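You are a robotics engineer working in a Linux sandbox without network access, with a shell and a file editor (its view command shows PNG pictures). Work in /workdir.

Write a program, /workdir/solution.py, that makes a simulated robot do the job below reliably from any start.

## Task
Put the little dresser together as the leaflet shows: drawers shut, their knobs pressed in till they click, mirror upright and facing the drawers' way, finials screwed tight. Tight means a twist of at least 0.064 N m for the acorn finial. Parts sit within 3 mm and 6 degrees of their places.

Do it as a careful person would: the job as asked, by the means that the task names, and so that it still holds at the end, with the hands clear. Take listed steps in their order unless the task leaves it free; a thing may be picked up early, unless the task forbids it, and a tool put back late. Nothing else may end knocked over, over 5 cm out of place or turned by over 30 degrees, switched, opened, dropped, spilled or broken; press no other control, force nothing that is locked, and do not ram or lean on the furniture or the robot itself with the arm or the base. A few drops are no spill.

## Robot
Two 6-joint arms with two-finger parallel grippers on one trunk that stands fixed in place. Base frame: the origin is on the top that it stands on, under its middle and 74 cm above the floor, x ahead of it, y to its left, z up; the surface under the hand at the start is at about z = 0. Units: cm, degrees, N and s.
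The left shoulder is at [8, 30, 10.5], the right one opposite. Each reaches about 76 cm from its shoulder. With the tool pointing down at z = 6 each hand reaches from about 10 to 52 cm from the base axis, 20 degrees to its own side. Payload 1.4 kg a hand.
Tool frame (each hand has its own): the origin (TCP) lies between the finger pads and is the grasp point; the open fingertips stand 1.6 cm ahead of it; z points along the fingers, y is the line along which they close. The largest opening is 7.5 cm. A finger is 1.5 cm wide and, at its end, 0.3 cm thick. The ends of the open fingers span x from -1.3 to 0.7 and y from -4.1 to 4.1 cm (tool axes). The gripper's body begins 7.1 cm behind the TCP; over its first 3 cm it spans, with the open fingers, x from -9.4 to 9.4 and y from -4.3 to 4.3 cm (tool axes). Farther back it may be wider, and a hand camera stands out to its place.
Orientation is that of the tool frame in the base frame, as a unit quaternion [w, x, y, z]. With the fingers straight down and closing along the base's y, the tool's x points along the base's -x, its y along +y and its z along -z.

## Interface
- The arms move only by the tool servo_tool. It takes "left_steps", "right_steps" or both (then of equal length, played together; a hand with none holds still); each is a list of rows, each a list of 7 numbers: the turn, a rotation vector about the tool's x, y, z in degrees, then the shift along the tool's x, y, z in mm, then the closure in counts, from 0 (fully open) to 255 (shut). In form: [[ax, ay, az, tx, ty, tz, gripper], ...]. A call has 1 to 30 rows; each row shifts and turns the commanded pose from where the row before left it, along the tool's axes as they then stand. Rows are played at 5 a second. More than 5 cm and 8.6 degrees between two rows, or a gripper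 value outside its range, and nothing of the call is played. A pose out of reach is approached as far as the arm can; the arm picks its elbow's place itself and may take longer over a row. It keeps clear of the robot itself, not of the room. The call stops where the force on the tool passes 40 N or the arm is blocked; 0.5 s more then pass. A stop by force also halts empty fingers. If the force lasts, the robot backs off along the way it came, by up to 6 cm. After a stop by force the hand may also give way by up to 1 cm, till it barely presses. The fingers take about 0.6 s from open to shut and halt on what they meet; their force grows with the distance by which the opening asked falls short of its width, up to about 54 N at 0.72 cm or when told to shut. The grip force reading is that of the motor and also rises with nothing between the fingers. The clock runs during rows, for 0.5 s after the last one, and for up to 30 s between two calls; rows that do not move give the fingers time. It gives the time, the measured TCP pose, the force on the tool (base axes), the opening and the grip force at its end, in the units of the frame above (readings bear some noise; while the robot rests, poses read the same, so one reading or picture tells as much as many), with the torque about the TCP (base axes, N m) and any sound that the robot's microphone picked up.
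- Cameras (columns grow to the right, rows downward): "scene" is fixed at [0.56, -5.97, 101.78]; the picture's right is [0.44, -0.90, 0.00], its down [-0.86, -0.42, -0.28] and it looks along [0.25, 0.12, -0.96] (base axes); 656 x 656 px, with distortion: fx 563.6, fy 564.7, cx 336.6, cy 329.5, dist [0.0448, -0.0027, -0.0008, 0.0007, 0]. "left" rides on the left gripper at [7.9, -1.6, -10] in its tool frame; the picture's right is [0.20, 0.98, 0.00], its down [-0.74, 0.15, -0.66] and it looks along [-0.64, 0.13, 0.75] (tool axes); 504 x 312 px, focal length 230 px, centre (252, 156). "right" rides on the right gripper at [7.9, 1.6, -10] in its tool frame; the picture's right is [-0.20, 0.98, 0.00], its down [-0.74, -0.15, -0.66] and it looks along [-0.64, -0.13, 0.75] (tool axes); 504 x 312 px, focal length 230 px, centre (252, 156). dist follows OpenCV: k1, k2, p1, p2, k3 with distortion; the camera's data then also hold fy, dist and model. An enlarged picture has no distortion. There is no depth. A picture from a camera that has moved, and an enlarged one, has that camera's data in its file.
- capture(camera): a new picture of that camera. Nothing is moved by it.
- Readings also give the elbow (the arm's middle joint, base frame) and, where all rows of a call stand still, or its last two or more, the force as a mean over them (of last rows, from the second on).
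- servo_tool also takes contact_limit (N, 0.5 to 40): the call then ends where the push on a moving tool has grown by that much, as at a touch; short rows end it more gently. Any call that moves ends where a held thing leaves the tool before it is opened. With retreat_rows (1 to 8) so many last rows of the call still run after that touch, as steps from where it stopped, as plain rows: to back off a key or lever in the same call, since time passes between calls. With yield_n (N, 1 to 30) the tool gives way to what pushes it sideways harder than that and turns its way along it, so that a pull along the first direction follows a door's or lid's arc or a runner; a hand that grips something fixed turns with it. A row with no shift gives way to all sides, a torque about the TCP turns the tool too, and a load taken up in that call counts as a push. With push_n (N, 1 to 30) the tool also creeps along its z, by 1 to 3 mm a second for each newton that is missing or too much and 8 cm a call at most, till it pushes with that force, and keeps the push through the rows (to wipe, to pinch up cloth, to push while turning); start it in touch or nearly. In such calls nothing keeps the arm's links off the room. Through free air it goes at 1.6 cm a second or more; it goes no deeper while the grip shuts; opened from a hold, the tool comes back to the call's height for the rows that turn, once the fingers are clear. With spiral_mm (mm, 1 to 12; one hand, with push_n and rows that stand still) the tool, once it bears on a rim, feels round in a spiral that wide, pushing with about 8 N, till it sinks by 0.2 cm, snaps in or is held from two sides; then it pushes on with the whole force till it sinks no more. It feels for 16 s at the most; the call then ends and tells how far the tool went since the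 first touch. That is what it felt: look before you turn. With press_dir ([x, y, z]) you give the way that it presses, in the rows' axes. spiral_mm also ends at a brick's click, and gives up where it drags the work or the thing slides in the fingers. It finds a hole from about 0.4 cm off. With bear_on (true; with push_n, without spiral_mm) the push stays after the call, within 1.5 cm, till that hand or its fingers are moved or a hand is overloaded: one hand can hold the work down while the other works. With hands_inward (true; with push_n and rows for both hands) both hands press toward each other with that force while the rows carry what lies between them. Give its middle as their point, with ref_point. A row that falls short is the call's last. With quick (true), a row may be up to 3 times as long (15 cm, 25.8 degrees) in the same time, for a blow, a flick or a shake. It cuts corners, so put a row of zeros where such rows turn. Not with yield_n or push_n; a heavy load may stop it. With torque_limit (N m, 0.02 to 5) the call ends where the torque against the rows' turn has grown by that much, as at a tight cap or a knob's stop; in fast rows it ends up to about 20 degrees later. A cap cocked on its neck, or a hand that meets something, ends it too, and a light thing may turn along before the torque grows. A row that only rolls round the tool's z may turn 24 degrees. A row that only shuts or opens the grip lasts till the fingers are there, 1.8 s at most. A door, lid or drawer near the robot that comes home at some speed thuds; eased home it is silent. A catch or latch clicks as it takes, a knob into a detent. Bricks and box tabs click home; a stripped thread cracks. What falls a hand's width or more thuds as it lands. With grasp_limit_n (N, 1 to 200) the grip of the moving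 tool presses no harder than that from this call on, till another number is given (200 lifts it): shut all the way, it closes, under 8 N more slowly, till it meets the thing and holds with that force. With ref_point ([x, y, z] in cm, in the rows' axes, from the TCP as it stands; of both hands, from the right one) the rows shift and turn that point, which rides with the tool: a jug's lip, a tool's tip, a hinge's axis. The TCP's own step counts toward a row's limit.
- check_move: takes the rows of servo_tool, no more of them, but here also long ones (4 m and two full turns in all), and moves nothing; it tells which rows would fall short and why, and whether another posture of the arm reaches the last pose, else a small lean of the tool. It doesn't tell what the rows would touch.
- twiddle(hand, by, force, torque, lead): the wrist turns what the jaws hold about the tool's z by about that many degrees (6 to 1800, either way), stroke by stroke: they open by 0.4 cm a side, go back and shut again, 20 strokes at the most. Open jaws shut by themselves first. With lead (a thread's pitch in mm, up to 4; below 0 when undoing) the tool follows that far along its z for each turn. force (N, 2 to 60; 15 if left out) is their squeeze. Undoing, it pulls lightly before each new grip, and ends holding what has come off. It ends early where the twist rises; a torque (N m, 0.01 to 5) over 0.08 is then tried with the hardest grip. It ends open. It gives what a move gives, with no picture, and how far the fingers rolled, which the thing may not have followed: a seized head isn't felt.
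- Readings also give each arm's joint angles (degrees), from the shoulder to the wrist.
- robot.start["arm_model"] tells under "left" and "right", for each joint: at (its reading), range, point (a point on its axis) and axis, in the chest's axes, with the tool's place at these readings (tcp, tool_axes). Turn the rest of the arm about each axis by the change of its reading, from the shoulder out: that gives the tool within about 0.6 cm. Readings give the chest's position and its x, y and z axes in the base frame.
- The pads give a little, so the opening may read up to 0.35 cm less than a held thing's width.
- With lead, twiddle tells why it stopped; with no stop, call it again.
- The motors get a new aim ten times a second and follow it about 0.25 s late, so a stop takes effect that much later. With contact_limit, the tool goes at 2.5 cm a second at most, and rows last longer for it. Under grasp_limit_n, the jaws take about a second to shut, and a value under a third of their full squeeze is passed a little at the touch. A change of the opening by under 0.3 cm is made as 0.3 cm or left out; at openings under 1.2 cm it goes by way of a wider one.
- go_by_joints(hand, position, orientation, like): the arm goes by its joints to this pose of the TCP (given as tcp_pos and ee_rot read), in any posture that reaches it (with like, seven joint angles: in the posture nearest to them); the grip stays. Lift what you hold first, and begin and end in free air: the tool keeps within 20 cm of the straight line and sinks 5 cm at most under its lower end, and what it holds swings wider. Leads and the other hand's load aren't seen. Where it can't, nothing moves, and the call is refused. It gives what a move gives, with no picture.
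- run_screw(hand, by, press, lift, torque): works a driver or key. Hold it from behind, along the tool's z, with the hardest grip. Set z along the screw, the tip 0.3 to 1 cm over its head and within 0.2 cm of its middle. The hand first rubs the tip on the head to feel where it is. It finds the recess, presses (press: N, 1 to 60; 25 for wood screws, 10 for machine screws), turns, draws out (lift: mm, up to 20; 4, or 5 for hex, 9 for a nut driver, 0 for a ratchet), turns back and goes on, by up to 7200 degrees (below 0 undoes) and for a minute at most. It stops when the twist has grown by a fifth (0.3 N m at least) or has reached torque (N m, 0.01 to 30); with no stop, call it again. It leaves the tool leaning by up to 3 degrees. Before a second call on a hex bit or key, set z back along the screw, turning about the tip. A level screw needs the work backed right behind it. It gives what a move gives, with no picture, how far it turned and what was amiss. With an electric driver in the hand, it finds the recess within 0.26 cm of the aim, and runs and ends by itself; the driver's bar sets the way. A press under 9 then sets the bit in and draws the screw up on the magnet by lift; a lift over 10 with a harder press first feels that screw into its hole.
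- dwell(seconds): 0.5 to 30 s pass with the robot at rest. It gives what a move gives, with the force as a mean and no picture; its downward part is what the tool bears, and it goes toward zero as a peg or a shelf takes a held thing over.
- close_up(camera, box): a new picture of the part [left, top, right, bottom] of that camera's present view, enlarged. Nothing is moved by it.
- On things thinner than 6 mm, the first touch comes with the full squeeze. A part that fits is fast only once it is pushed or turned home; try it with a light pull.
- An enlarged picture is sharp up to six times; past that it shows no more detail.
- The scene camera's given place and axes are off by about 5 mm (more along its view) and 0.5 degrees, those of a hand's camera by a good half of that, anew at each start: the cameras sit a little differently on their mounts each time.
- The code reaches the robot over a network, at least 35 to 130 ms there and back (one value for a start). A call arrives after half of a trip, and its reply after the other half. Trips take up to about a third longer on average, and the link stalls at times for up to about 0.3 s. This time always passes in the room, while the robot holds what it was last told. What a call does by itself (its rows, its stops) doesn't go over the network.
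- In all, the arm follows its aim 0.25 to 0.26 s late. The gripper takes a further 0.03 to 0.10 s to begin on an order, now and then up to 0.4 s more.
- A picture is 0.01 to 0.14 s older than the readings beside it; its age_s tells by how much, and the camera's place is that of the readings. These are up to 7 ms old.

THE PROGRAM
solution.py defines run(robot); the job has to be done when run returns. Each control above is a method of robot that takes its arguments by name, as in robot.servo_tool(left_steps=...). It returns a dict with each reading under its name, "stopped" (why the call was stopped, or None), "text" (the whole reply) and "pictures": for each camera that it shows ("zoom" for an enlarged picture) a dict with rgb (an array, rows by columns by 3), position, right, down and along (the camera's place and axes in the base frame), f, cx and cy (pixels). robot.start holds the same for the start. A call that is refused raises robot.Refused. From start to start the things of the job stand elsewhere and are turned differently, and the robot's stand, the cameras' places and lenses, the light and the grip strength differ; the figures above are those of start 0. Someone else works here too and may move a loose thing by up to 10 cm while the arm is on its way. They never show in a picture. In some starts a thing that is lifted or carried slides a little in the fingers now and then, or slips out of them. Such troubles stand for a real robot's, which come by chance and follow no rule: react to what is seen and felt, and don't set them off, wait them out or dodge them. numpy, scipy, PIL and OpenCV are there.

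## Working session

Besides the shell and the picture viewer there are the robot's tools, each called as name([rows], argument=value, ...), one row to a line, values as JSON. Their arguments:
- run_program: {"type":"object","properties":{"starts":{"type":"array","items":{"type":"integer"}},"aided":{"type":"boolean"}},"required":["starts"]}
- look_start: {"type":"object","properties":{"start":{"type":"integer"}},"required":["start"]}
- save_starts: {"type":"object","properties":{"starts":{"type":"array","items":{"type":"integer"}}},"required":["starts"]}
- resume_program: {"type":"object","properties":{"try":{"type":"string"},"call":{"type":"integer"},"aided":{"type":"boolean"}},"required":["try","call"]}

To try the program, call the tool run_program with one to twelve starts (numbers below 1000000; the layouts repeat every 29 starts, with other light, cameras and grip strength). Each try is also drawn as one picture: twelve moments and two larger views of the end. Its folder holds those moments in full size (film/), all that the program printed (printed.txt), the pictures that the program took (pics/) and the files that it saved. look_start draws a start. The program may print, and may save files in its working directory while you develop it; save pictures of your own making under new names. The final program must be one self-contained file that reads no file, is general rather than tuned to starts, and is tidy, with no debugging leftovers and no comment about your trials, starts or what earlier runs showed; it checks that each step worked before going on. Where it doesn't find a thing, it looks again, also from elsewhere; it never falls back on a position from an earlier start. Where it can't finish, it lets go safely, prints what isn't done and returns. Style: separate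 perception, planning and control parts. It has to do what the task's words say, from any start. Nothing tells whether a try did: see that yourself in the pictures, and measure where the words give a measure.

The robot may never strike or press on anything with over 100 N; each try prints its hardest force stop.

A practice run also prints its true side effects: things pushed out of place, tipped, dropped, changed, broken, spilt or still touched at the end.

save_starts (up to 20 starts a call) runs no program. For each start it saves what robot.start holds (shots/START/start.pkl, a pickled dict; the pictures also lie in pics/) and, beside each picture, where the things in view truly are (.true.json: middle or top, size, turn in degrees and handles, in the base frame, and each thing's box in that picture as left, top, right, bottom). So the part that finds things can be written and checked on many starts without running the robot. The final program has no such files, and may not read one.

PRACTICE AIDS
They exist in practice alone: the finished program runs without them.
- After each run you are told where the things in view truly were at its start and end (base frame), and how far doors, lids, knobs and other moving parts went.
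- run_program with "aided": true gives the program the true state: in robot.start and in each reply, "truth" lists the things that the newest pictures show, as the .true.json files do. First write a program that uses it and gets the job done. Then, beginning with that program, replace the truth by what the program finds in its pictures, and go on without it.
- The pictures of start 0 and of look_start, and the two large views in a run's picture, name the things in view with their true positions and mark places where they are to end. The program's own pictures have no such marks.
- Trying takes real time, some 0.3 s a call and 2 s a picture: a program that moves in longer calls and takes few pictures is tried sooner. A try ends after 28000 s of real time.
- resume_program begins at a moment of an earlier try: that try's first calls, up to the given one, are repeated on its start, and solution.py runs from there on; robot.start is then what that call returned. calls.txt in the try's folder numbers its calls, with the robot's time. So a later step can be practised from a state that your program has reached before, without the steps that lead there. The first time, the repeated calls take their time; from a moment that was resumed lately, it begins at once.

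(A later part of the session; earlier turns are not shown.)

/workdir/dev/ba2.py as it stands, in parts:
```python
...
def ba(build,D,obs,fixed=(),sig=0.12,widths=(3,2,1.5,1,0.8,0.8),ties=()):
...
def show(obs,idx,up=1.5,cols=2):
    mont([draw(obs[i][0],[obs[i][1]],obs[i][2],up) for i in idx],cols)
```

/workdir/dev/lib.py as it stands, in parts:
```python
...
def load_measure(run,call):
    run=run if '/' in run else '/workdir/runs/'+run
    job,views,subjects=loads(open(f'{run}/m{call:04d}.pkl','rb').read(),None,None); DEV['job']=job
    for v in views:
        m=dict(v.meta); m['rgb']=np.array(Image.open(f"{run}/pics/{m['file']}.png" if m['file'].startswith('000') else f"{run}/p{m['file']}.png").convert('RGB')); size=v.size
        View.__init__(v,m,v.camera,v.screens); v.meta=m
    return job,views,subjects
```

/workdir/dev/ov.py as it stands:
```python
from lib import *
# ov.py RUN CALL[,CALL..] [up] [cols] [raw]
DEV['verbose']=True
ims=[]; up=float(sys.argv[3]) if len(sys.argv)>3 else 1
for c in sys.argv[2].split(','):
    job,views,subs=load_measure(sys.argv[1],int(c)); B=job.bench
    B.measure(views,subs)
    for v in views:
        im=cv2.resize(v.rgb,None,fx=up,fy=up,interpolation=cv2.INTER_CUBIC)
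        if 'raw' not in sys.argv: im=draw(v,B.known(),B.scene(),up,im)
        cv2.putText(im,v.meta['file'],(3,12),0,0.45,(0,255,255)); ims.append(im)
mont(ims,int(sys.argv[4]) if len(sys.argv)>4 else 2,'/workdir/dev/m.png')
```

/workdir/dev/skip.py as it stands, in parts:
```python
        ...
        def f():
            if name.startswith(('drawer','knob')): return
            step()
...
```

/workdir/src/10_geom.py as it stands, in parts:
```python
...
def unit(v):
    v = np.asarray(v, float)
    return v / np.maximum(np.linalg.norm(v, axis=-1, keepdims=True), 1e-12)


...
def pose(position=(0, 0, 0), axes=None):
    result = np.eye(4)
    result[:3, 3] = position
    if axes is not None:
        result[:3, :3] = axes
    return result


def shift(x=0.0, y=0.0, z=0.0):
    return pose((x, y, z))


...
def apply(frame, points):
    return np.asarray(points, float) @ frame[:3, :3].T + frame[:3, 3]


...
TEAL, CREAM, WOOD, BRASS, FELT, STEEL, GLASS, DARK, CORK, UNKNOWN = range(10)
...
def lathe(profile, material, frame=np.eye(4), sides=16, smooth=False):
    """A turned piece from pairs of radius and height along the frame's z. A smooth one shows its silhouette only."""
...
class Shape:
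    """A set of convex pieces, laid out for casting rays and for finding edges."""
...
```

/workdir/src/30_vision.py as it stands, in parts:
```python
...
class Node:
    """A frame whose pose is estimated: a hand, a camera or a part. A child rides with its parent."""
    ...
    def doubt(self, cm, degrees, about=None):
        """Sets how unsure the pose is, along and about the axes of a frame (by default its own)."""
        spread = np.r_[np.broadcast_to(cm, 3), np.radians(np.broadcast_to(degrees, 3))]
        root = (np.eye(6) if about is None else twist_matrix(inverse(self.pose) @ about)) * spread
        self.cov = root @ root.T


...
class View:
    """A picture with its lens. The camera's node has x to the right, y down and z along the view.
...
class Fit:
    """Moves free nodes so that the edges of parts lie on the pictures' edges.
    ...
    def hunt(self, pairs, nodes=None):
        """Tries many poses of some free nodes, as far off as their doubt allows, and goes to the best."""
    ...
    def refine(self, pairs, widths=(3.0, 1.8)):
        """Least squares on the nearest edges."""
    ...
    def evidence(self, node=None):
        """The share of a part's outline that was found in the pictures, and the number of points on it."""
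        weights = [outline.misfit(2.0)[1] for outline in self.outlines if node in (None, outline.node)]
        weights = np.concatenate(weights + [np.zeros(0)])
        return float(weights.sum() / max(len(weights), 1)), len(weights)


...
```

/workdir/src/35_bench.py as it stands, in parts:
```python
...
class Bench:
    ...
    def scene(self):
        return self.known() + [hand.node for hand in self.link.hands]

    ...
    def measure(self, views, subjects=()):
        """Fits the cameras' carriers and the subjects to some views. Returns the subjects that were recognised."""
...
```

View /workdir/dev/m.png

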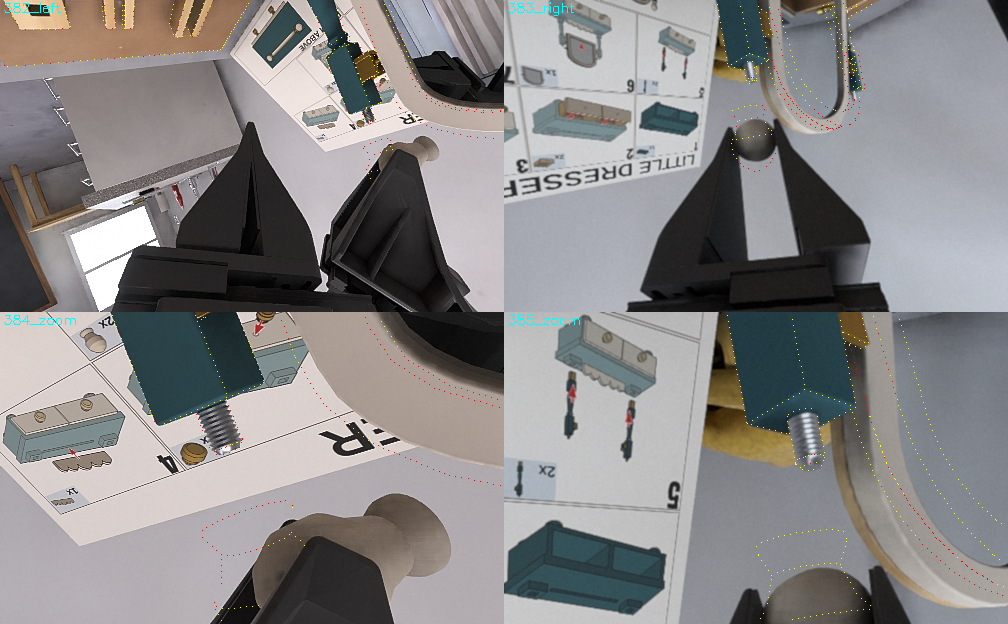

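```bash
cd /workdir; python3 dev/ov.py 034_start17 349,359,370 1 3 | tail -1; cat src/30_vision.py | sed -n 1,400p
```

```text
[0 0s]   measure 2 finial ev 0.37/195 mv 0.35/1.8 hands 0.00/0.0 0.36/1.2 cpu 0.9


# ======================================================================================================
# Perception: finding shapes in pictures and fitting their edges
# ======================================================================================================

# Looks of each material: log brightness beside the board's cork, log red over green, log blue over green.
LOOKS = np.array([(-0.1, -0.37, 0.02), (0.48, 0.09, -0.12), (0.21, 0.19, -0.29), (-0.1, 0.24, -0.72),
                  (-0.35, 0.55, 0.06), (0.3, 0.03, -0.03), (0.0, 0.0, 0.0), (-0.8, 0.02, -0.02),
                  (0.0, 0.26, -0.28), (0.24, 0.04, -0.03)], np.float32)
LOOK_SPREADS = np.array([(0.4, 0.12, 0.06), (0.2, 0.035, 0.045), (0.22, 0.04, 0.055), (0.4, 0.08, 0.16),
                         (0.3, 0.1, 0.07), (9, 9, 9), (9, 9, 9), (0.4, 0.05, 0.05),
                         (0.16, 0.04, 0.045), (0.3, 0.035, 0.04)], np.float32)


def twist_matrix(frame):
    """Turns a small step along and about a frame's axes into the step of the frame that it is given in."""
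    result = np.zeros((6, 6))
    result[:3, :3] = result[3:, 3:] = frame[:3, :3]
    result[:3, 3:] = np.cross(frame[:3, 3], frame[:3, :3].T).T
    return result


class Node:
    """A frame whose pose is estimated: a hand, a camera or a part. A child rides with its parent."""

    def __init__(self, name, local=np.eye(4), shape=None, parent=None):
        self.name, self.shape, self.parent = name, shape, parent
        self.local, self.cov = local.copy(), np.zeros((6, 6))

    @property
    def pose(self):
        return self.local if self.parent is None else self.parent.pose @ self.local

    def chain(self):
        return [self] + (self.parent.chain() if self.parent else [])

    def place(self, frame):
        self.local = frame.copy() if self.parent is None else inverse(self.parent.pose) @ frame

    def doubt(self, cm, degrees, about=None):
        """Sets how unsure the pose is, along and about the axes of a frame (by default its own)."""
        spread = np.r_[np.broadcast_to(cm, 3), np.radians(np.broadcast_to(degrees, 3))]
        root = (np.eye(6) if about is None else twist_matrix(inverse(self.pose) @ about)) * spread
        self.cov = root @ root.T


def camera_pose(picture):
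    axes = np.c_[picture['right'], picture['down'], picture['along']]
    return pose(picture['position'], Rotation.from_matrix(axes).as_matrix())


class View:
    """A picture with its lens. The camera's node has x to the right, y down and z along the view.

    Screens are spheres that may hide things: the robot's arms."""

    def __init__(self, picture, camera, screens=np.zeros((0, 4))):
        self.camera, self.screens, self.rgb = camera, screens, np.ascontiguousarray(picture['rgb'])
        self.focal = np.array([picture['f'], picture.get('fy', picture['f'])], float)
        self.centre = np.array([picture['cx'], picture['cy']], float) - 0.5
        if picture.get('dist') is not None:
            lens = np.array([[self.focal[0], 0, self.centre[0]], [0, self.focal[1], self.centre[1]], [0, 0, 1]])
            self.rgb = cv2.undistort(self.rgb, lens, np.asarray(picture['dist'], float))
        self.size = np.array(self.rgb.shape[1::-1])
        smooth = cv2.GaussianBlur(self.rgb.astype(np.float32), (0, 0), 0.7)
        logs = np.log(smooth + 12)
        self.looks = np.dstack([np.log(smooth @ np.float32([0.3, 0.59, 0.11]) + 20),
                                logs[..., 0] - logs[..., 1], logs[..., 2] - logs[..., 1]]).astype(np.float32)

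    def project(self, points):
        """Pixels and depths of points in the base frame."""
        local = apply(inverse(self.camera.pose), points)
        return local[..., :2] / np.maximum(local[..., 2:], 1e-3) * self.focal + self.centre, local[..., 2]

    def rays(self, pixels):
        plane = (np.asarray(pixels, float) - self.centre) / self.focal
        return unit(np.concatenate([plane, np.ones_like(plane[..., :1])], -1) @ self.camera.pose[:3, :3].T)

    def inside(self, pixels, border=0):
        return np.all((pixels >= border) & (pixels <= self.size - 1 - border), -1)

    def sample(self, pixels):
        pixels = np.asarray(pixels, np.float32)
        return cv2.remap(self.looks, pixels[..., 0], pixels[..., 1], cv2.INTER_LINEAR, borderMode=cv2.BORDER_REPLICATE)

    def likeness(self):
        """For each pixel, the chance of each material. The cork, where it shows, sets the exposure and the cast."""
        pixels = self.looks[::4, ::4].reshape(-1, 3)
        cork = pixels[np.abs(pixels[:, 1:] - LOOKS[CORK, 1:]).max(1) < 0.09]
        cast_of_light = np.median(cork, 0) - LOOKS[CORK] if len(cork) > 0.03 * len(pixels) else (4.85, 0, 0)
        offs = (self.looks[:, :, None] - np.float32(cast_of_light) - LOOKS) / LOOK_SPREADS
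        chances = (1 + np.sum(offs ** 2, 3) / 5) ** -4 / np.sqrt(LOOK_SPREADS.prod(1))
        return chances / (chances.sum(2, keepdims=True) + 0.01)


def cast(nodes, eye, rays):
    """What rays meet first among the nodes: distance, index of the node, material and normal."""
    depth, owner = np.full(len(rays), 1e3), np.full(len(rays), -1)
    material, normal = np.full(len(rays), UNKNOWN), np.zeros((len(rays), 3))
    for index, node in enumerate(nodes):
        frame = node.pose
        far, stuff, face = node.shape.cast(apply(inverse(frame), eye), rays @ frame[:3, :3])
        first = far < depth
        depth[first], owner[first], material[first] = far[first], index, stuff[first]
        normal[first] = face[first] @ frame[:3, :3].T
    return depth, owner, material, normal


def screened(spheres, eye, rays):
    """Distance along each ray to the first of the spheres that it passes through."""
    centres = spheres[:, :3] - eye
    along = rays @ centres.T
    inside = (np.sum(centres ** 2, 1) - along ** 2 < spheres[:, 3] ** 2) & (along > spheres[:, 3])
    return np.where(inside, along, 1e3).min(1, initial=1e3)


class Outline:
    """Points on the edges of one part that a view should show, with the change of looks across each."""

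    def __init__(self, view, node, scene, spacing=4.0, most=300):
        self.view, self.node = view, node
        frame, eye = node.pose, view.camera.pose[:3, 3]
        edges = node.shape.edges
        front = np.einsum('nkc,nc->nk', edges[:, 2:], apply(inverse(frame), eye) - edges[:, 0]) > 0
        rim = front[:, 0] != front[:, 1]
        crease = node.shape.creased & (np.sum(edges[:, 2] * edges[:, 3], 1) < 0.87) & front.all(1)
        ends = apply(frame, edges[:, :2])
        pixels, depths = view.project(ends)
        far = np.maximum(np.linalg.norm(ends.mean(1) - eye, axis=1), 8)
        lengths = np.where(depths.min(1) > 2, np.linalg.norm(pixels[:, 1] - pixels[:, 0], axis=1), 1e9)
        lengths = np.minimum(lengths, 1.5 * np.linalg.norm(ends[:, 1] - ends[:, 0], axis=1) * view.focal[0] / far)
        lengths *= (rim | crease) & (depths.max(1) > 2)
        total = np.r_[0, np.cumsum(lengths)]
        marks = np.arange(spacing / 2, total[-1], spacing)
        self.edge = np.searchsorted(total, marks) - 1
        self.share = (marks - total[self.edge]) / lengths[self.edge]
        self.points = edges[self.edge, 0] + self.share[:, None] * (edges[self.edge, 1] - edges[self.edge, 0])
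        self.tangents = unit(edges[self.edge, 1] - edges[self.edge, 0])
        self.change = self.known = np.zeros(len(marks))
        pixels, depths = view.project(apply(frame, self.points))
        self._keep(np.flatnonzero(view.inside(pixels, 3) & (depths > 2)), 3 * most)
        if len(self.points):
            self._keep(self._telling(scene, eye), most)
        self.anchor, self.normals = self.in_picture()

    def _keep(self, chosen, most):
        chosen = chosen[np.linspace(0, len(chosen) - 1, min(len(chosen), most)).astype(int)]
        for name in ('edge', 'share', 'points', 'tangents', 'change', 'known'):
            setattr(self, name, getattr(self, name)[chosen])

    def _telling(self, scene, eye):
        """Casts rays to both sides of each point and gives the points that are seen and whose sides differ."""
        world = apply(self.node.pose, self.points)
        pixels, normals = self.in_picture()
        offsets = np.array([-0.25, 0.25, -1.6, 1.6])
        rays = self.view.rays(pixels[None] + offsets[:, None, None] * normals[None]).reshape(-1, 3)
        depth, owner, material, normal = cast(scene, eye, rays)
        depth, owner, material = (a.reshape(4, -1) for a in (depth, owner, material))
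        normal = normal.reshape(4, -1, 3)
        far = np.linalg.norm(world - eye, axis=1)
        slack = 0.03 + 2.5 * far / self.view.focal[0]
        own = owner == scene.index(self.node)
        seen = (own[:2] & (np.abs(depth[:2] - far) < 3 * slack)).any(0) & (depth[:2] > far - 3 * slack).all(0)
        seen &= screened(self.view.screens, eye, rays[:len(far)]) > far
        jump = np.abs(depth[0] - depth[1]) > 2 * slack
        differs = jump | (material[0] != material[1]) | (np.sum(normal[0] * normal[1], 1) < 0.8)
        clear = (own[2:] | (depth[2:] > far - 4 * slack)).all(0)
        looks = LOOKS[material[2:]]
        looks[..., 0] += 0.45 * (np.clip(normal[2:, :, 2], -0.5, 1) - 1)
        self.change = looks[1] - looks[0]
        self.known = ~np.isin(material[2:], (UNKNOWN, GLASS, STEEL)).any(0)
        return np.flatnonzero(seen & differs & clear)

    def in_picture(self):
        """Pixels of the points and the unit normals of their edges."""
        frame = self.node.pose
        pixels = self.view.project(apply(frame, self.points))[0]
        along = unit(self.view.project(apply(frame, self.points + 0.01 * self.tangents))[0] - pixels)
        return pixels, np.c_[-along[:, 1], along[:, 0]]

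    def strengths(self, reach):
        """For steps from -reach to reach across each point, how well the picture agrees with the edge expected."""
        line = self.anchor[:, None] + np.arange(-reach - 1, reach + 2)[None, :, None] * self.normals[:, None]
        along = np.c_[self.normals[:, 1], -self.normals[:, 0]][:, None]
        profile = sum(self.view.sample(line + k * along) for k in (-1.5, 0, 1.5)) / 3
        slope, known = (profile[:, 2:] - profile[:, :-2]) / 2, self.known[:, None]
        tint, expected = self.change[:, None, 1:], self.change[:, None, 0]
        size = np.linalg.norm(tint, axis=2)
        hue = np.sum(slope[..., 1:] * tint, 2) / np.maximum(size, 1e-6)
        light = np.where(known & (np.abs(expected) > 0.3) & (slope[..., 0] * expected < 0), 0.35, 1) * np.abs(slope[..., 0])
        tinted = np.clip(hue / (0.04 * size + 1e-6), 0.15, 1) * np.hypot(light, np.maximum(hue, 0))
        plain = np.hypot(light, 0.6 * np.linalg.norm(slope[..., 1:], axis=2))
        return np.where(known & (size > 0.2), tinted, plain) * self.view.inside(line[:, 1:-1], 1)

    def peaks(self, reach):
        """Where the strengths peak (pixels off each point) and how far each peak is to be trusted."""
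        strength = self.strengths(reach + 1)
        left, mid, right = strength[:, :-2], strength[:, 1:-1], strength[:, 2:]
        peaks = np.where((mid > left) & (mid >= right), mid, 0)
        places = np.arange(-reach, reach + 1) + 0.5 * (left - right) / np.minimum(left - 2 * mid + right, -1e-9) * (peaks > 0)
        nearby = cv2.dilate(peaks, np.ones((1, 9)))
        return places, peaks ** 2 / (peaks ** 2 + 0.025 ** 2) * (0.4 + 0.6 * peaks / np.maximum(nearby, 1e-6))

    def search(self, reach):
        self.found, self.trust = self.peaks(reach)
        self.grain = 0.8 + 0.012 * self.view.focal[0] / np.median(self.view.project(apply(self.node.pose, self.points))[1])

    def misfit(self, width):
        """Distance (pixels) from each point to its likeliest edge, and the weight that it deserves."""
        moved = np.sum((self.view.project(apply(self.node.pose, self.points))[0] - self.anchor) * self.normals, 1)
        gaps = self.found - moved[:, None]
        weights = self.trust / (1 + (gaps / (width * self.grain)) ** 2) ** 2
        best = weights.argmax(1)[:, None]
        return np.take_along_axis(gaps, best, 1)[:, 0], np.take_along_axis(weights, best, 1)[:, 0]

    def jacobian(self, free):
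        """Motion of each point across its edge for small steps of the free nodes."""
        camera = self.view.camera.pose
        world = apply(self.node.pose, self.points)
        local = apply(inverse(camera), world)
        across = self.normals * self.view.focal / local[:, 2:]
        pull = np.c_[across, -np.sum(across * local[:, :2], 1) / local[:, 2]] @ camera[:3, :3].T
        result = np.zeros((len(world), 6 * len(free)))
        for index, node in enumerate(free):
            sign = (node in self.node.chain()) - (node in self.view.camera.chain())
            if sign:
                frame = node.pose
                result[:, 6 * index:6 * index + 6] = sign * np.c_[pull @ frame[:3, :3],
                                                                  np.cross(world - frame[:3, 3], pull) @ frame[:3, :3]]
        return result


class Fit:
    """Moves free nodes so that the edges of parts lie on the pictures' edges.

    Each node's covariance holds it near the pose that it had when the fit was set up."""

    def __init__(self, free, scene):
        self.free, self.scene = list(free), scene
        self.priors = [node.local.copy() for node in free]
        self.cov = block_diag(*[node.cov + 1e-9 * np.eye(6) for node in free])
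        self.held = np.linalg.inv(self.cov)
        self.outlines = []

    def undo(self):
        for node, prior in zip(self.free, self.priors):
            node.local = prior.copy()

    def cov_of(self, node):
        start = 6 * self.free.index(node)
        return self.cov[start:start + 6, start:start + 6]

    def _outlines(self, pairs, most):
        outlines = (Outline(view, node, self.scene, most=most if node in self.free else most // 2) for view, node in pairs)
        return [outline for outline in outlines if len(outline.points) > 5]

    def _step(self, step):
        for index, node in enumerate(self.free):
            node.local = displaced(node.local, step[6 * index:6 * index + 6])

    def hunt(self, pairs, nodes=None):
        """Tries many poses of some free nodes, as far off as their doubt allows, and goes to the best."""
        nodes = nodes or self.free
        random, reach = np.random.default_rng(0), 50
        root = np.linalg.cholesky(np.linalg.inv(self.held))
        root = root[:, np.repeat([node in nodes for node in self.free], 6)]
        for scale in (1.0, 0.35):
            outlines = self._outlines(pairs, 160)
            if not outlines:
                return
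            motion = np.vstack([outline.jacobian(self.free) for outline in outlines]) @ root
            _, sizes, axes = np.linalg.svd(motion / np.sqrt(len(motion)), full_matrices=False)
            if sizes[0] * scale < 1.2:
                return
            sizes, axes = sizes[sizes > 0.4], axes[sizes > 0.4]
            motion = (motion @ axes.T).astype(np.float32)
            trust = np.vstack([outline.peaks(reach)[1] for outline in outlines]).astype(np.float32)
            tries = np.vstack([np.zeros(len(sizes)), random.normal(0, 1.2 * scale, (2000, len(sizes)))])
            for blur in np.geomspace(np.clip(sizes[0] * scale / 5, 1, 4), 0.8, 7):
                table = cv2.GaussianBlur(trust, (25, 1), blur) * blur * 2.5
                table = np.pad(np.minimum(table, 1), ((0, 0), (1, 1)))
                places = np.clip(np.rint(tries.astype(np.float32) @ motion.T).astype(int) + reach + 1, 0, 2 * reach + 2)
                scores = table[np.arange(len(table)), places].mean(1) - 0.003 * np.sum(tries ** 2, 1)
                best = tries[np.argsort(-scores)[:25]]
                noise = random.normal(size=(600, len(sizes))) * np.minimum(0.6 * scale, 1.2 * blur / sizes)
                tries = np.vstack([best, np.tile(best, (24, 1)) + noise])
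            self._step(root @ axes.T @ best[0])
            if np.abs(motion @ best[0]).mean() < 3:
                return

    def refine(self, pairs, widths=(3.0, 1.8)):
        """Least squares on the nearest edges."""
        for widest in widths:
            self.outlines = self._outlines(pairs, 320)
            for outline in self.outlines:
                outline.search(10)
            for width in np.geomspace(widest, 1.0, 5):
                information = self.held.copy()
                pull = -self.held @ np.concatenate([difference(p, node.local) for p, node in zip(self.priors, self.free)])
                for outline in self.outlines:
                    gaps, weights = outline.misfit(width)
                    jacobian = outline.jacobian(self.free)
                    weighted = jacobian.T * weights / (2.0 * outline.grain) ** 2
                    information += weighted @ jacobian
                    pull += weighted @ gaps
                self._step(np.linalg.solve(information, pull))
        self.cov = np.linalg.inv(information)

    def evidence(self, node=None):
        """The share of a part's outline that was found in the pictures, and the number of points on it."""
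        weights = [outline.misfit(2.0)[1] for outline in self.outlines if node in (None, outline.node)]
        weights = np.concatenate(weights + [np.zeros(0)])
        return float(weights.sum() / max(len(weights), 1)), len(weights)


class ColourMap:
    """A view's materials, with what the known parts hide or explain."""

    STEP = 3

    def __init__(self, view, scene):
        self.view, self.chances = view, view.likeness()
        grid = np.stack(np.meshgrid(*(np.arange(1, size + 1, self.STEP) for size in view.size)), -1)
        eye, rays = view.camera.pose[:3, 3], view.rays(grid).reshape(-1, 3)
        depth, _, material, _ = cast(scene, eye, rays)
        depth = np.where(material == GLASS, 0, np.minimum(depth, screened(view.screens, eye, rays)))
        self.depth, self.material = depth.reshape(grid.shape[:2]), material.reshape(grid.shape[:2])

    def vote(self, points, materials):
        """The chance of the given material at each point, and whether the picture can tell."""
        pixels, depths = self.view.project(points)
        usable = self.view.inside(pixels) & (depths > 3)
        u, v = np.moveaxis(np.where(usable[..., None], np.rint(pixels), 0).astype(int), -1, 0)
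        far = np.linalg.norm(points - self.view.camera.pose[:3, 3], axis=-1)
        cell = v // self.STEP, u // self.STEP
        return self.chances[v, u, materials], usable & (self.depth[cell] > far - 1.5) & (self.material[cell] != materials)

    def samples(self, shape, frame, count):
        """Points that a shape at this pose shows, with their materials, and points just beside it."""
        eye, middle = self.view.camera.pose[:3, 3], apply(frame, shape.middle)
        ahead = unit(middle - eye)
        across = unit(np.cross(ahead, (0.3, 0.1, 0.9)))
        across = np.array([across, np.cross(ahead, across)])
        corners = apply(frame, shape.corners) - eye
        flat_corners = corners @ across.T / np.maximum(corners @ ahead, 3)[:, None]
        low, high = flat_corners.min(0), flat_corners.max(0)
        step = np.sqrt(np.prod(high - low)) / count
        grid = np.stack(np.meshgrid(*(np.arange(a - 2 * step, b + 2.5 * step, step) for a, b in zip(low, high))), -1)
        rays = unit(ahead + grid.reshape(-1, 2) @ across)
        depth, _, material, _ = cast([Node('', frame, shape)], eye, rays)
        hit = depth < 1e3
        beside = (cv2.dilate(hit.reshape(grid.shape[:2]).astype(np.uint8), np.ones((3, 3))).ravel() > 0) & ~hit
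        nearest = cv2.erode(depth.reshape(grid.shape[:2]), np.ones((3, 3))).ravel()
        hit &= ~np.isin(material, (GLASS, STEEL, DARK))
        return eye + rays[hit] * depth[hit, None], material[hit], eye + rays[beside] * nearest[beside, None]

    def match(self, shape, colour, frame, shifts, count):
        """How well the colours agree with the shape at a pose, for each of some shifts."""
        inner, materials, outer = self.samples(shape, frame, count)
        chance, usable = self.vote(inner + shifts[:, None], materials)
        score = np.sum(usable * (chance - 0.3), 1) / max(len(inner), 1)
        chance, usable = self.vote(outer + shifts[:, None], colour)
        return score - 0.6 * np.sum(usable * (chance - 0.2), 1) / max(len(outer), 1)


def likely_poses(maps, shape, colour, attitudes, spots, count=12, most=4):
    """The poses, each an attitude shifted to one of the spots, that the colours speak for most."""
    found, size = [], shape.radius
    if not len(spots):
        return []
    tiles = np.unique(np.floor(spots[:, :2] / max(8.0, size)), axis=0, return_inverse=True)[1].ravel()
    for tile in range(tiles.max() + 1):
        near = spots[tiles == tile]
        middle = near.mean(0)
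        seeing = [m for m in maps if m.view.inside(m.view.project(middle)[0], -200) and m.view.project(middle)[1] > 3]
        for attitude in attitudes if seeing else []:
            scores = sum(m.match(shape, colour, pose(middle) @ attitude, near - middle, count) for m in seeing)
            found.append((float(scores.max()), pose(near[scores.argmax()]) @ attitude))
    result = []
    for score, frame in sorted(found, key=lambda entry: -entry[0]):
        apart = [(norm(apply(frame, shape.middle) - apply(other, shape.middle)), distance(frame, other)[1]) for _, other in result]
        if len(result) < most and score > 0.1 and all(cm > 0.5 * size or degrees > 35 for cm, degrees in apart):
            result.append((score, frame))
    return result
```

View /workdir/dev/m.png

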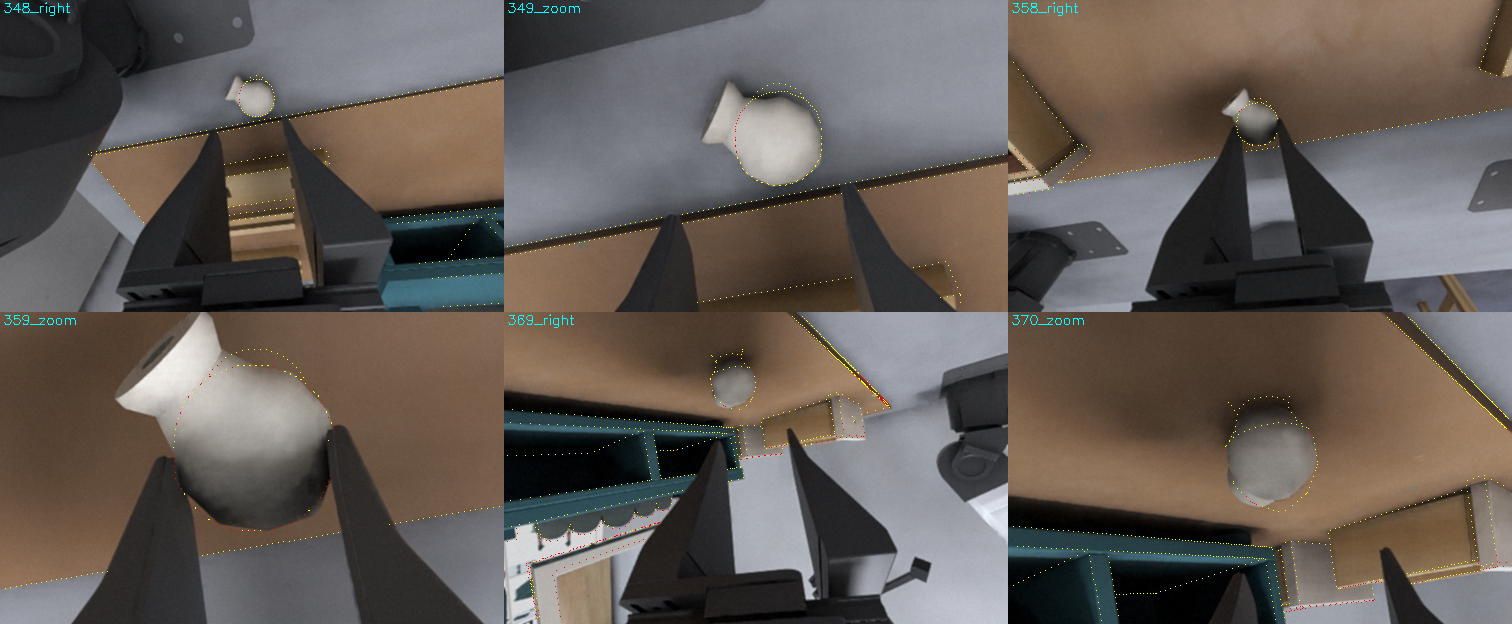

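```bash
cd /workdir; python3 - <<'E'
import cv2,numpy as np
a=cv2.imread('runs/034_start17/p384_zoom.png')[150:312,230:470]; b=cv2.imread('runs/034_start17/p359_zoom.png')[:240,90:360]; c=cv2.imread('runs/034_start17/p349_zoom.png')[60:200,180:340]
out=np.zeros((720,1500,3),np.uint8)
a=cv2.resize(a,None,fx=2.8,fy=2.8,interpolation=cv2.INTER_CUBIC); b=cv2.resize(b,None,fx=3,fy=3,interpolation=cv2.INTER_CUBIC); 
out[:a.shape[0],:a.shape[1]]=a; out[:720,690:690+810]=b; c=cv2.resize(c,None,fx=1.9,fy=1.9,interpolation=cv2.INTER_CUBIC); out[454:454+c.shape[0],:c.shape[1]]=c
cv2.imwrite('dev/m.png',out)
E
cat dev/ba2.py | head -64; python3 - <<'E'
import json,glob
for s in range(20):
    o=[]
    for c in ('scene','left','right'):
        for t in json.load(open(f'/workdir/shots/{s}/pics/000_{c}.true.json'))['things']:
            if 'finial' in t['name'] and not any(t['centre']==u['centre'] for u in o): o.append(t)
    print(s,[(t['centre'],t['yaw'],t.get('tilt')) for t in o], o[0]['size'])
E
```

```text
from lib import *
def chest_m(D):
    g=D.get
    ys=(g('ty0'),g('ty1'))
    row=span(g('sly'),g('cy')); hole=span(g('si'),g('scy')); zs=(g('slz'),g('tz')); a,b=span(g('si'),g('sx'))
    p=walls(span(a),ys,span(g('slx')),row,zs,TEAL)
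    for s in (-1,1): p+=walls(sorted((s*(a-0.3),s*g('tx'))),ys,sorted((s*a,s*b)),hole,zs,TEAL)
    p+=box(span(g('tx')),ys,(g('z1'),g('slz')),TEAL)
    by=(g('fy'),g('by'))
    p+=box(span(g('bx')),by,(g('zb'),g('z0')),TEAL)
    for xs in ((-g('bx'),-g('ox')),span(g('ix')),(g('ox'),g('bx'))): p+=box(xs,by,(g('z0'),g('z1')),TEAL)
    p+=box(span(g('bx')),(4.8,g('by')),(g('z0'),g('z1')),TEAL)
    for x in (-g('sx'),g('sx')): p+=walls(span(g('so'),x),span(g('so'),g('scy')),span(g('si'),x),span(g('si'),g('scy')),(g('tz'),g('sz')),TEAL)
    return Shape(p)
CH=dict(tx=11.39,ty0=-5.64,ty1=5.64,slx=6.05,sly=0.45,cy=2.12,scy=2.12,slz=6.6,tz=7.4,z1=6.1,fy=-5.64,by=5.3,bx=11.0,zb=1.22,z0=1.9,ox=10.22,ix=0.38,sx=8.8,so=1.48,si=0.62,sz=8.59)
def drawer_m(D):
    g=D.get
    p=box(span(g('px')),(-g('pt'),0),(g('pz0'),g('pz1')),CREAM)
    for s in (-1,1):
        o=np.array([(g('ix'),0),(g('ox'),0),(g('ox'),g('cy')),(g('cx'),g('L')),(g('ix'),g('L'))])*(s,1)
        p+=prism(o,2,g('z0'),g('z1'),WOOD)
    p+=box(span(g('ix')),(0,g('fw')),(g('z0'),g('fwz')),WOOD)+box(span(g('ix')),(g('b0'),g('b1')),(g('z0'),g('bz')),WOOD)
    p+=box(span(g('ix')),(g('fw'),g('b0')),(g('z0'),g('fz')),FELT)
    return Shape(p+lathe([(g('hr'),0),(g('hr'),4e-3)],DARK,shift(0,-g('pt'),g('hz'))@turn(EX,90),12))
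DR=dict(px=5.19,pt=0.99,pz0=-2.3,pz1=2.3,ix=4.32,ox=4.82,cy=9.25,cx=4.64,L=9.6,z0=-1.96,z1=1.93,fw=0.4,fwz=1.93,b0=9.1,b1=9.6,bz=1.6,fz=-1.46,hr=0.32,hz=0.1)
def gather(kind,runs):
    obs=[]
    for run,calls in runs:
        for c in calls or [int(os.path.basename(f)[1:5]) for f in sorted(glob.glob(f'/workdir/runs/{run}/m*.pkl'))]:
            if c==0: continue
            job,views,subs=load_measure(run,c); B=job.bench; B.measure(views,subs)
            for n in subs:
                if n.kind is kind:
                    for v in views:
                        cam=Node('c',v.camera.pose); v2=View.__new__(View); v2.__dict__.update(v.__dict__); v2.camera=cam
                        sc=[Node(m.name,m.pose,m.shape) for m in B.scene()]; n2=sc[B.scene().index(n)]
                        cam.doubt(0.15,0.6,pose(v.camera.pose[:3,3]+v.camera.pose[:3,2]*17)); cam.cov+=np.diag([1e-4]*3+[1e-6]*3)
                        if len(Outline(v2,n2,sc).points)>60: obs.append((v2,n2,sc,cam,cam.local.copy(),run))
    return obs
def ba(build,D,obs,fixed=(),sig=0.12,widths=(3,2,1.5,1,0.8,0.8),ties=()):
    keys=[k for k in D if k not in fixed]; d0=np.array([D[k] for k in keys])
    for width in widths:
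        sh=build(D); dE=[]
        for k in keys:
            D[k]+=1e-3; dE.append((build(D).edges[:,:2]-sh.edges[:,:2])/1e-3); D[k]-=1e-3
        dE=np.array(dE); H=np.eye(len(keys))/sig**2; g=-(np.array([D[k] for k in keys])-d0)/sig**2; ev=[]
        for coef,val in ties:
            a=np.array([coef.get(k,0) for k in keys]); H+=np.outer(a,a)*1e6; g+=a*1e6*(val-sum(c*D[k] for k,c in coef.items()))
        for v,n,sc,cam,prior,_ in obs:
            n.shape=sh; now=cam.local.copy(); cam.local=prior.copy(); f=Fit([cam],sc); cam.local=now; f.refine([(v,n)],(max(width,1.0),))
            o=Outline(v,n,sc,spacing=2.5,most=1500)
            if len(o.points)<5: continue
            o.search(10); gaps,w=o.misfit(width); J=o.jacobian([cam]); Jn=o.jacobian([n])[:,:3]; ev.append(o.misfit(1.0)[1].mean())
            dP=dE[:,o.edge,0]*(1-o.share)[None,:,None]+dE[:,o.edge,1]*o.share[None,:,None]
            Jd=np.einsum('knc,nc->nk',dP,Jn); w=w/(2*o.grain)**2
            A=(J.T*w)@J+f.held; Bm=(J.T*w)@Jd; a=(J.T*w)@gaps-f.held@difference(prior,cam.local)
            H+=(Jd.T*w)@Jd-Bm.T@np.linalg.solve(A,Bm); g+=(Jd.T*w)@gaps-Bm.T@np.linalg.solve(A,a)
        st=np.linalg.solve(H,g)
        for k,s in zip(keys,st): D[k]=float(D[k]+s)
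        print('ev %.3f'%np.mean(ev),end=' ')
    sd=np.sqrt(np.diag(np.linalg.inv(H))); print()
    print(' '.join(f'{k}={D[k]:.3f}({s*1000:.0f})' for k,s in zip(keys,sd)))
def show(obs,idx,up=1.5,cols=2):
    mont([draw(obs[i][0],[obs[i][1]],obs[i][2],up) for i in idx],cols)
0 [([16.5, -26.1, 1.8], 158.0, 90), ([29.7, -29.8, 1.8], 124.0, 90)] [2.4, 2.4, 3.4]
1 [([15.8, -25.8, 1.8], 169.0, 90), ([24.4, -21.4, 1.8], 123.0, 90)] [2.4, 2.4, 3.4]
2 [([17.0, -25.3, 1.8], -67.0, 90), ([30.5, -20.1, 1.8], 165.0, 90)] [2.4, 2.4, 3.4]
3 [([23.6, -29.0, 1.8], 20.0, 90), ([20.6, -37.9, 1.2], -124.0, 90)] [2.4, 2.4, 3.4]
4 [([16.3, -20.8, 1.8], 59.0, 90), ([19.2, -34.2, 1.2], -41.0, 90)] [2.4, 2.4, 3.4]
5 [([17.8, -29.3, 1.3], -119.0, 98), ([30.7, -37.2, 1.3], -106.0, 97)] [2.4, 2.4, 3.4]
6 [([13.6, -23.3, 1.2], -158.0, 90), ([27.0, -32.9, 1.2], -87.0, 90)] [2.4, 2.4, 3.4]
7 [([12.6, -18.4, 1.2], -35.0, 90), ([28.7, -33.7, 1.2], -53.0, 90)] [2.4, 2.4, 3.4]
8 [([11.9, -18.6, 1.2], -174.0, 90), ([27.2, -30.8, 1.7], -103.0, 58)] [2.4, 2.4, 3.4]
9 [([21.8, -23.7, 1.8], 170.0, 90), ([31.4, -8.1, 1.8], 115.0, 90)] [2.4, 2.4, 3.4]
10 [([20.3, -30.8, 2.3], 89.0, 0), ([24.4, -39.0, 1.2], -95.0, 90)] [2.4, 2.4, 3.4]
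11 [([21.8, -22.6, 1.8], 131.0, 90), ([35.1, -37.5, 1.2], -5.0, 90)] [2.4, 2.4, 3.4]
12 [([14.3, -27.8, 1.7], -151.0, 57), ([23.5, -24.2, 1.8], -158.0, 90)] [2.4, 2.4, 3.4]
13 [([13.7, -21.2, 1.2], -34.0, 90), ([23.9, -32.9, 1.2], -109.0, 90)] [2.4, 2.4, 3.4]
14 [([11.7, -28.8, 1.2], 162.0, 90), ([30.8, -7.2, 1.8], 72.0, 90)] [2.4, 2.4, 3.4]
15 [([18.2, -24.1, 1.8], -114.0, 90), ([29.8, -33.1, 1.2], -112.0, 90)] [2.4, 2.4, 3.4]
16 [([15.1, -27.5, 1.7], -176.0, 58)] [2.4, 2.4, 3.4]
17 [([12.6, -21.1, 1.2], 139.0, 90), ([29.4, -13.1, 1.8], -109.0, 90)] [2.4, 2.4, 3.4]
18 [([20.9, -23.2, 1.8], -110.0, 90), ([23.5, -32.5, 1.2], -63.0, 90)] [2.4, 2.4, 3.4]
19 [([19.4, -31.0, 1.8], -37.0, 90), ([31.6, -15.5, 1.8], 123.0, 90)] [2.4, 2.4, 3.4]
```

View /workdir/dev/m.png

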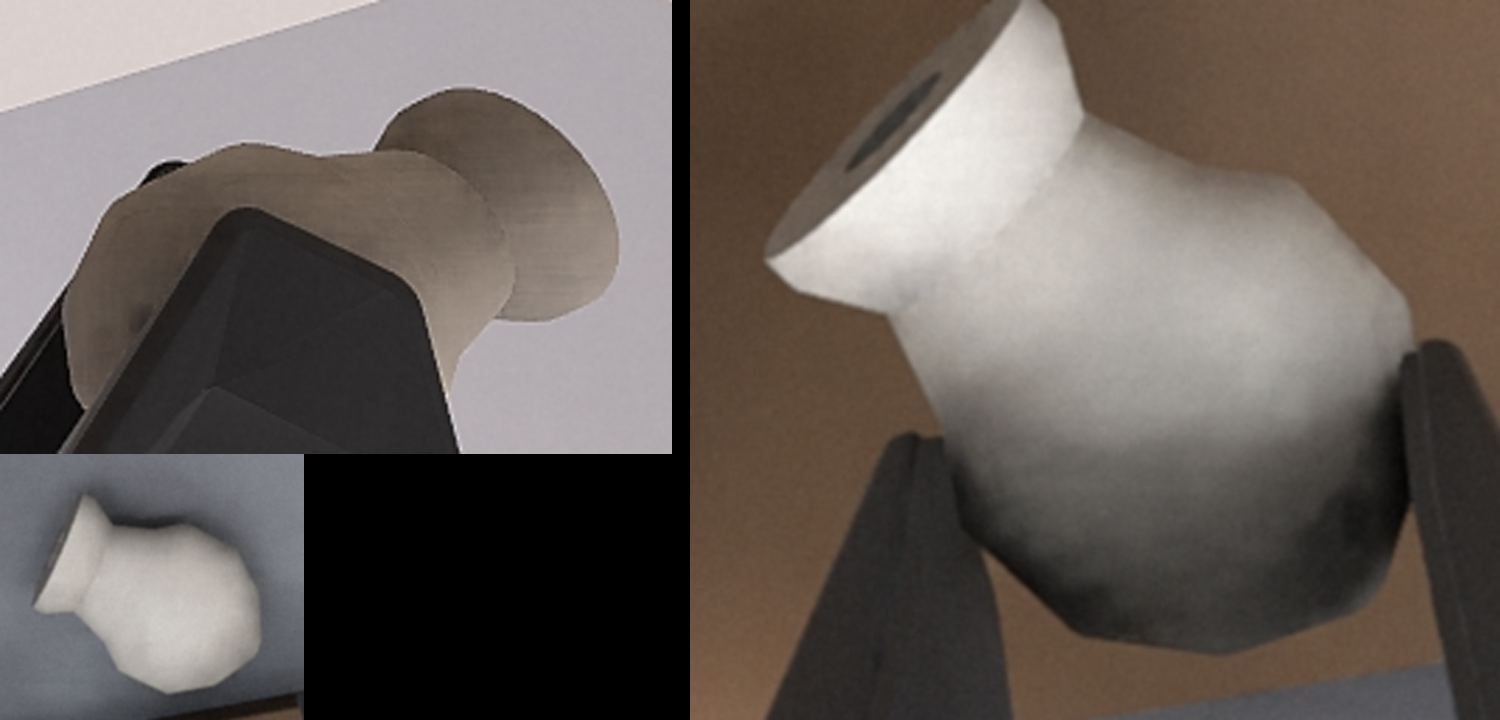

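```bash
cd /workdir/dev; cat > t25.py <<'E'
from ba2 import *
def fin_m(D):
    g=D.get
    prof=[(g('r0'),0),(g('r0'),g('z1')),(g('r2'),g('z2')),(g('r3'),g('z3')),(g('r4'),g('z4')),(g('r4'),g('z5')),(g('r6'),g('z6')),(g('r7'),3.4)]
    return Shape(lathe(prof,CREAM,smooth=True,sides=24))
D=dict(r0=0.9,z1=0.13,r2=0.64,z2=0.6,r3=0.91,z3=1.25,r4=1.2,z4=1.6,z5=2.4,r6=0.79,z6=3.01,r7=0.19)
obs=[]
rng=np.random.default_rng(0)
for c,use in ((349,[1]),(351,[0]),(359,[1]),(370,[1]),(372,[0]),(385,[2]),(385,[3])):
    job,views,subs=load_measure('034_start17',c); B=job.bench; f=subs[0]; B.measure(views,subs); f.shape=fin_m(D)
    v=views[use[0]]; centre=apply(f.pose,(0,0,2.0)); best=(-1e9,None); f.parent=None
    if c==385: centre=apply(job.link.right.pose,(0.1,0,0.5))
    k=np.arange(90)+0.5; dirs=np.c_[np.sqrt(1-(1-2*k/90)**2)*np.cos(2.4*k),np.sqrt(1-(1-2*k/90)**2)*np.sin(2.4*k),1-2*k/90]
    for d in dirs:
        x=unit(np.cross(d,(0.3,0.5,0.1))); f.local=pose(centre,np.c_[x,np.cross(d,x),d])@shift(z=-2.0); f.doubt(0.3,12,f.pose@shift(z=2))
        fit=Fit([f],B.scene()); fit.hunt([(v,f)]); fit.refine([(v,f)]); s,n=fit.evidence()
        if (s-0.35)*n>best[0]: best=((s-0.35)*n,f.pose,s,n)
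    f.local=best[1]; print(c,best[2:],'axis',f.pose[:3,2],'ball',apply(f.pose,(0,0,2)),'was',centre)
    cam=Node('c',v.camera.pose); v2=View.__new__(View); v2.__dict__.update(v.__dict__); v2.camera=cam
    sc=[Node(m.name,m.pose,m.shape) for m in B.scene()]; n2=sc[B.scene().index(f)]
    cam.doubt(0.3,8,pose(f.middle)); cam.cov+=np.diag([1e-4]*3+[1e-6]*3)
    if best[2]>0.45: obs.append((v2,n2,sc,cam,cam.local.copy(),c))
ba(fin_m,D,obs,fixed=('r4',),sig=0.08)
show(obs,range(len(obs)),1,3)
E
python3 t25.py
```

```text
349 (0.5665657380517873, 157) axis [-0.79  0.14  0.6 ] ball [ 12.35 -20.63   2.07] was [ 12.45 -20.65   1.98]
351 (0.5907844667724511, 146) axis [-0.08  0.13  0.99] ball [ 12.67 -20.68   1.54] was [ 12.39 -20.6    1.97]
359 (0.5824959402077676, 213) axis [-0.87 -0.5   0.06] ball [19.99 -1.08  4.73] was [19.94 -1.07  4.78]
370 (0.7785069037320195, 157) axis [-0.85 -0.52  0.02] ball [19.63 -0.91  2.12] was [19.38 -1.25  2.44]
372 (0.7187150571263236, 162) axis [-0.85 -0.52  0.  ] ball [19.59 -0.85  2.05] was [19.39 -1.28  2.36]
385 (0.5424536719193089, 178) axis [ 0.14 -0.96  0.22] ball [37.42 -9.83 25.78] was [ 37.11 -10.61  25.92]
385 (0.8716852934873817, 80) axis [-0.46 -0.84 -0.29] ball [ 37.06 -10.52  26.  ] was [ 37.11 -10.61  25.92]
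ev 0.574 ev 0.592 ev 0.605 ev 0.627 ev 0.631 ev 0.627 
r0=0.909(13) z1=0.192(36) r2=0.684(14) z2=0.590(28) r3=0.917(29) z3=1.224(55) z4=1.602(23) z5=2.370(25) r6=0.809(29) z6=3.000(35) r7=0.200(38)
```

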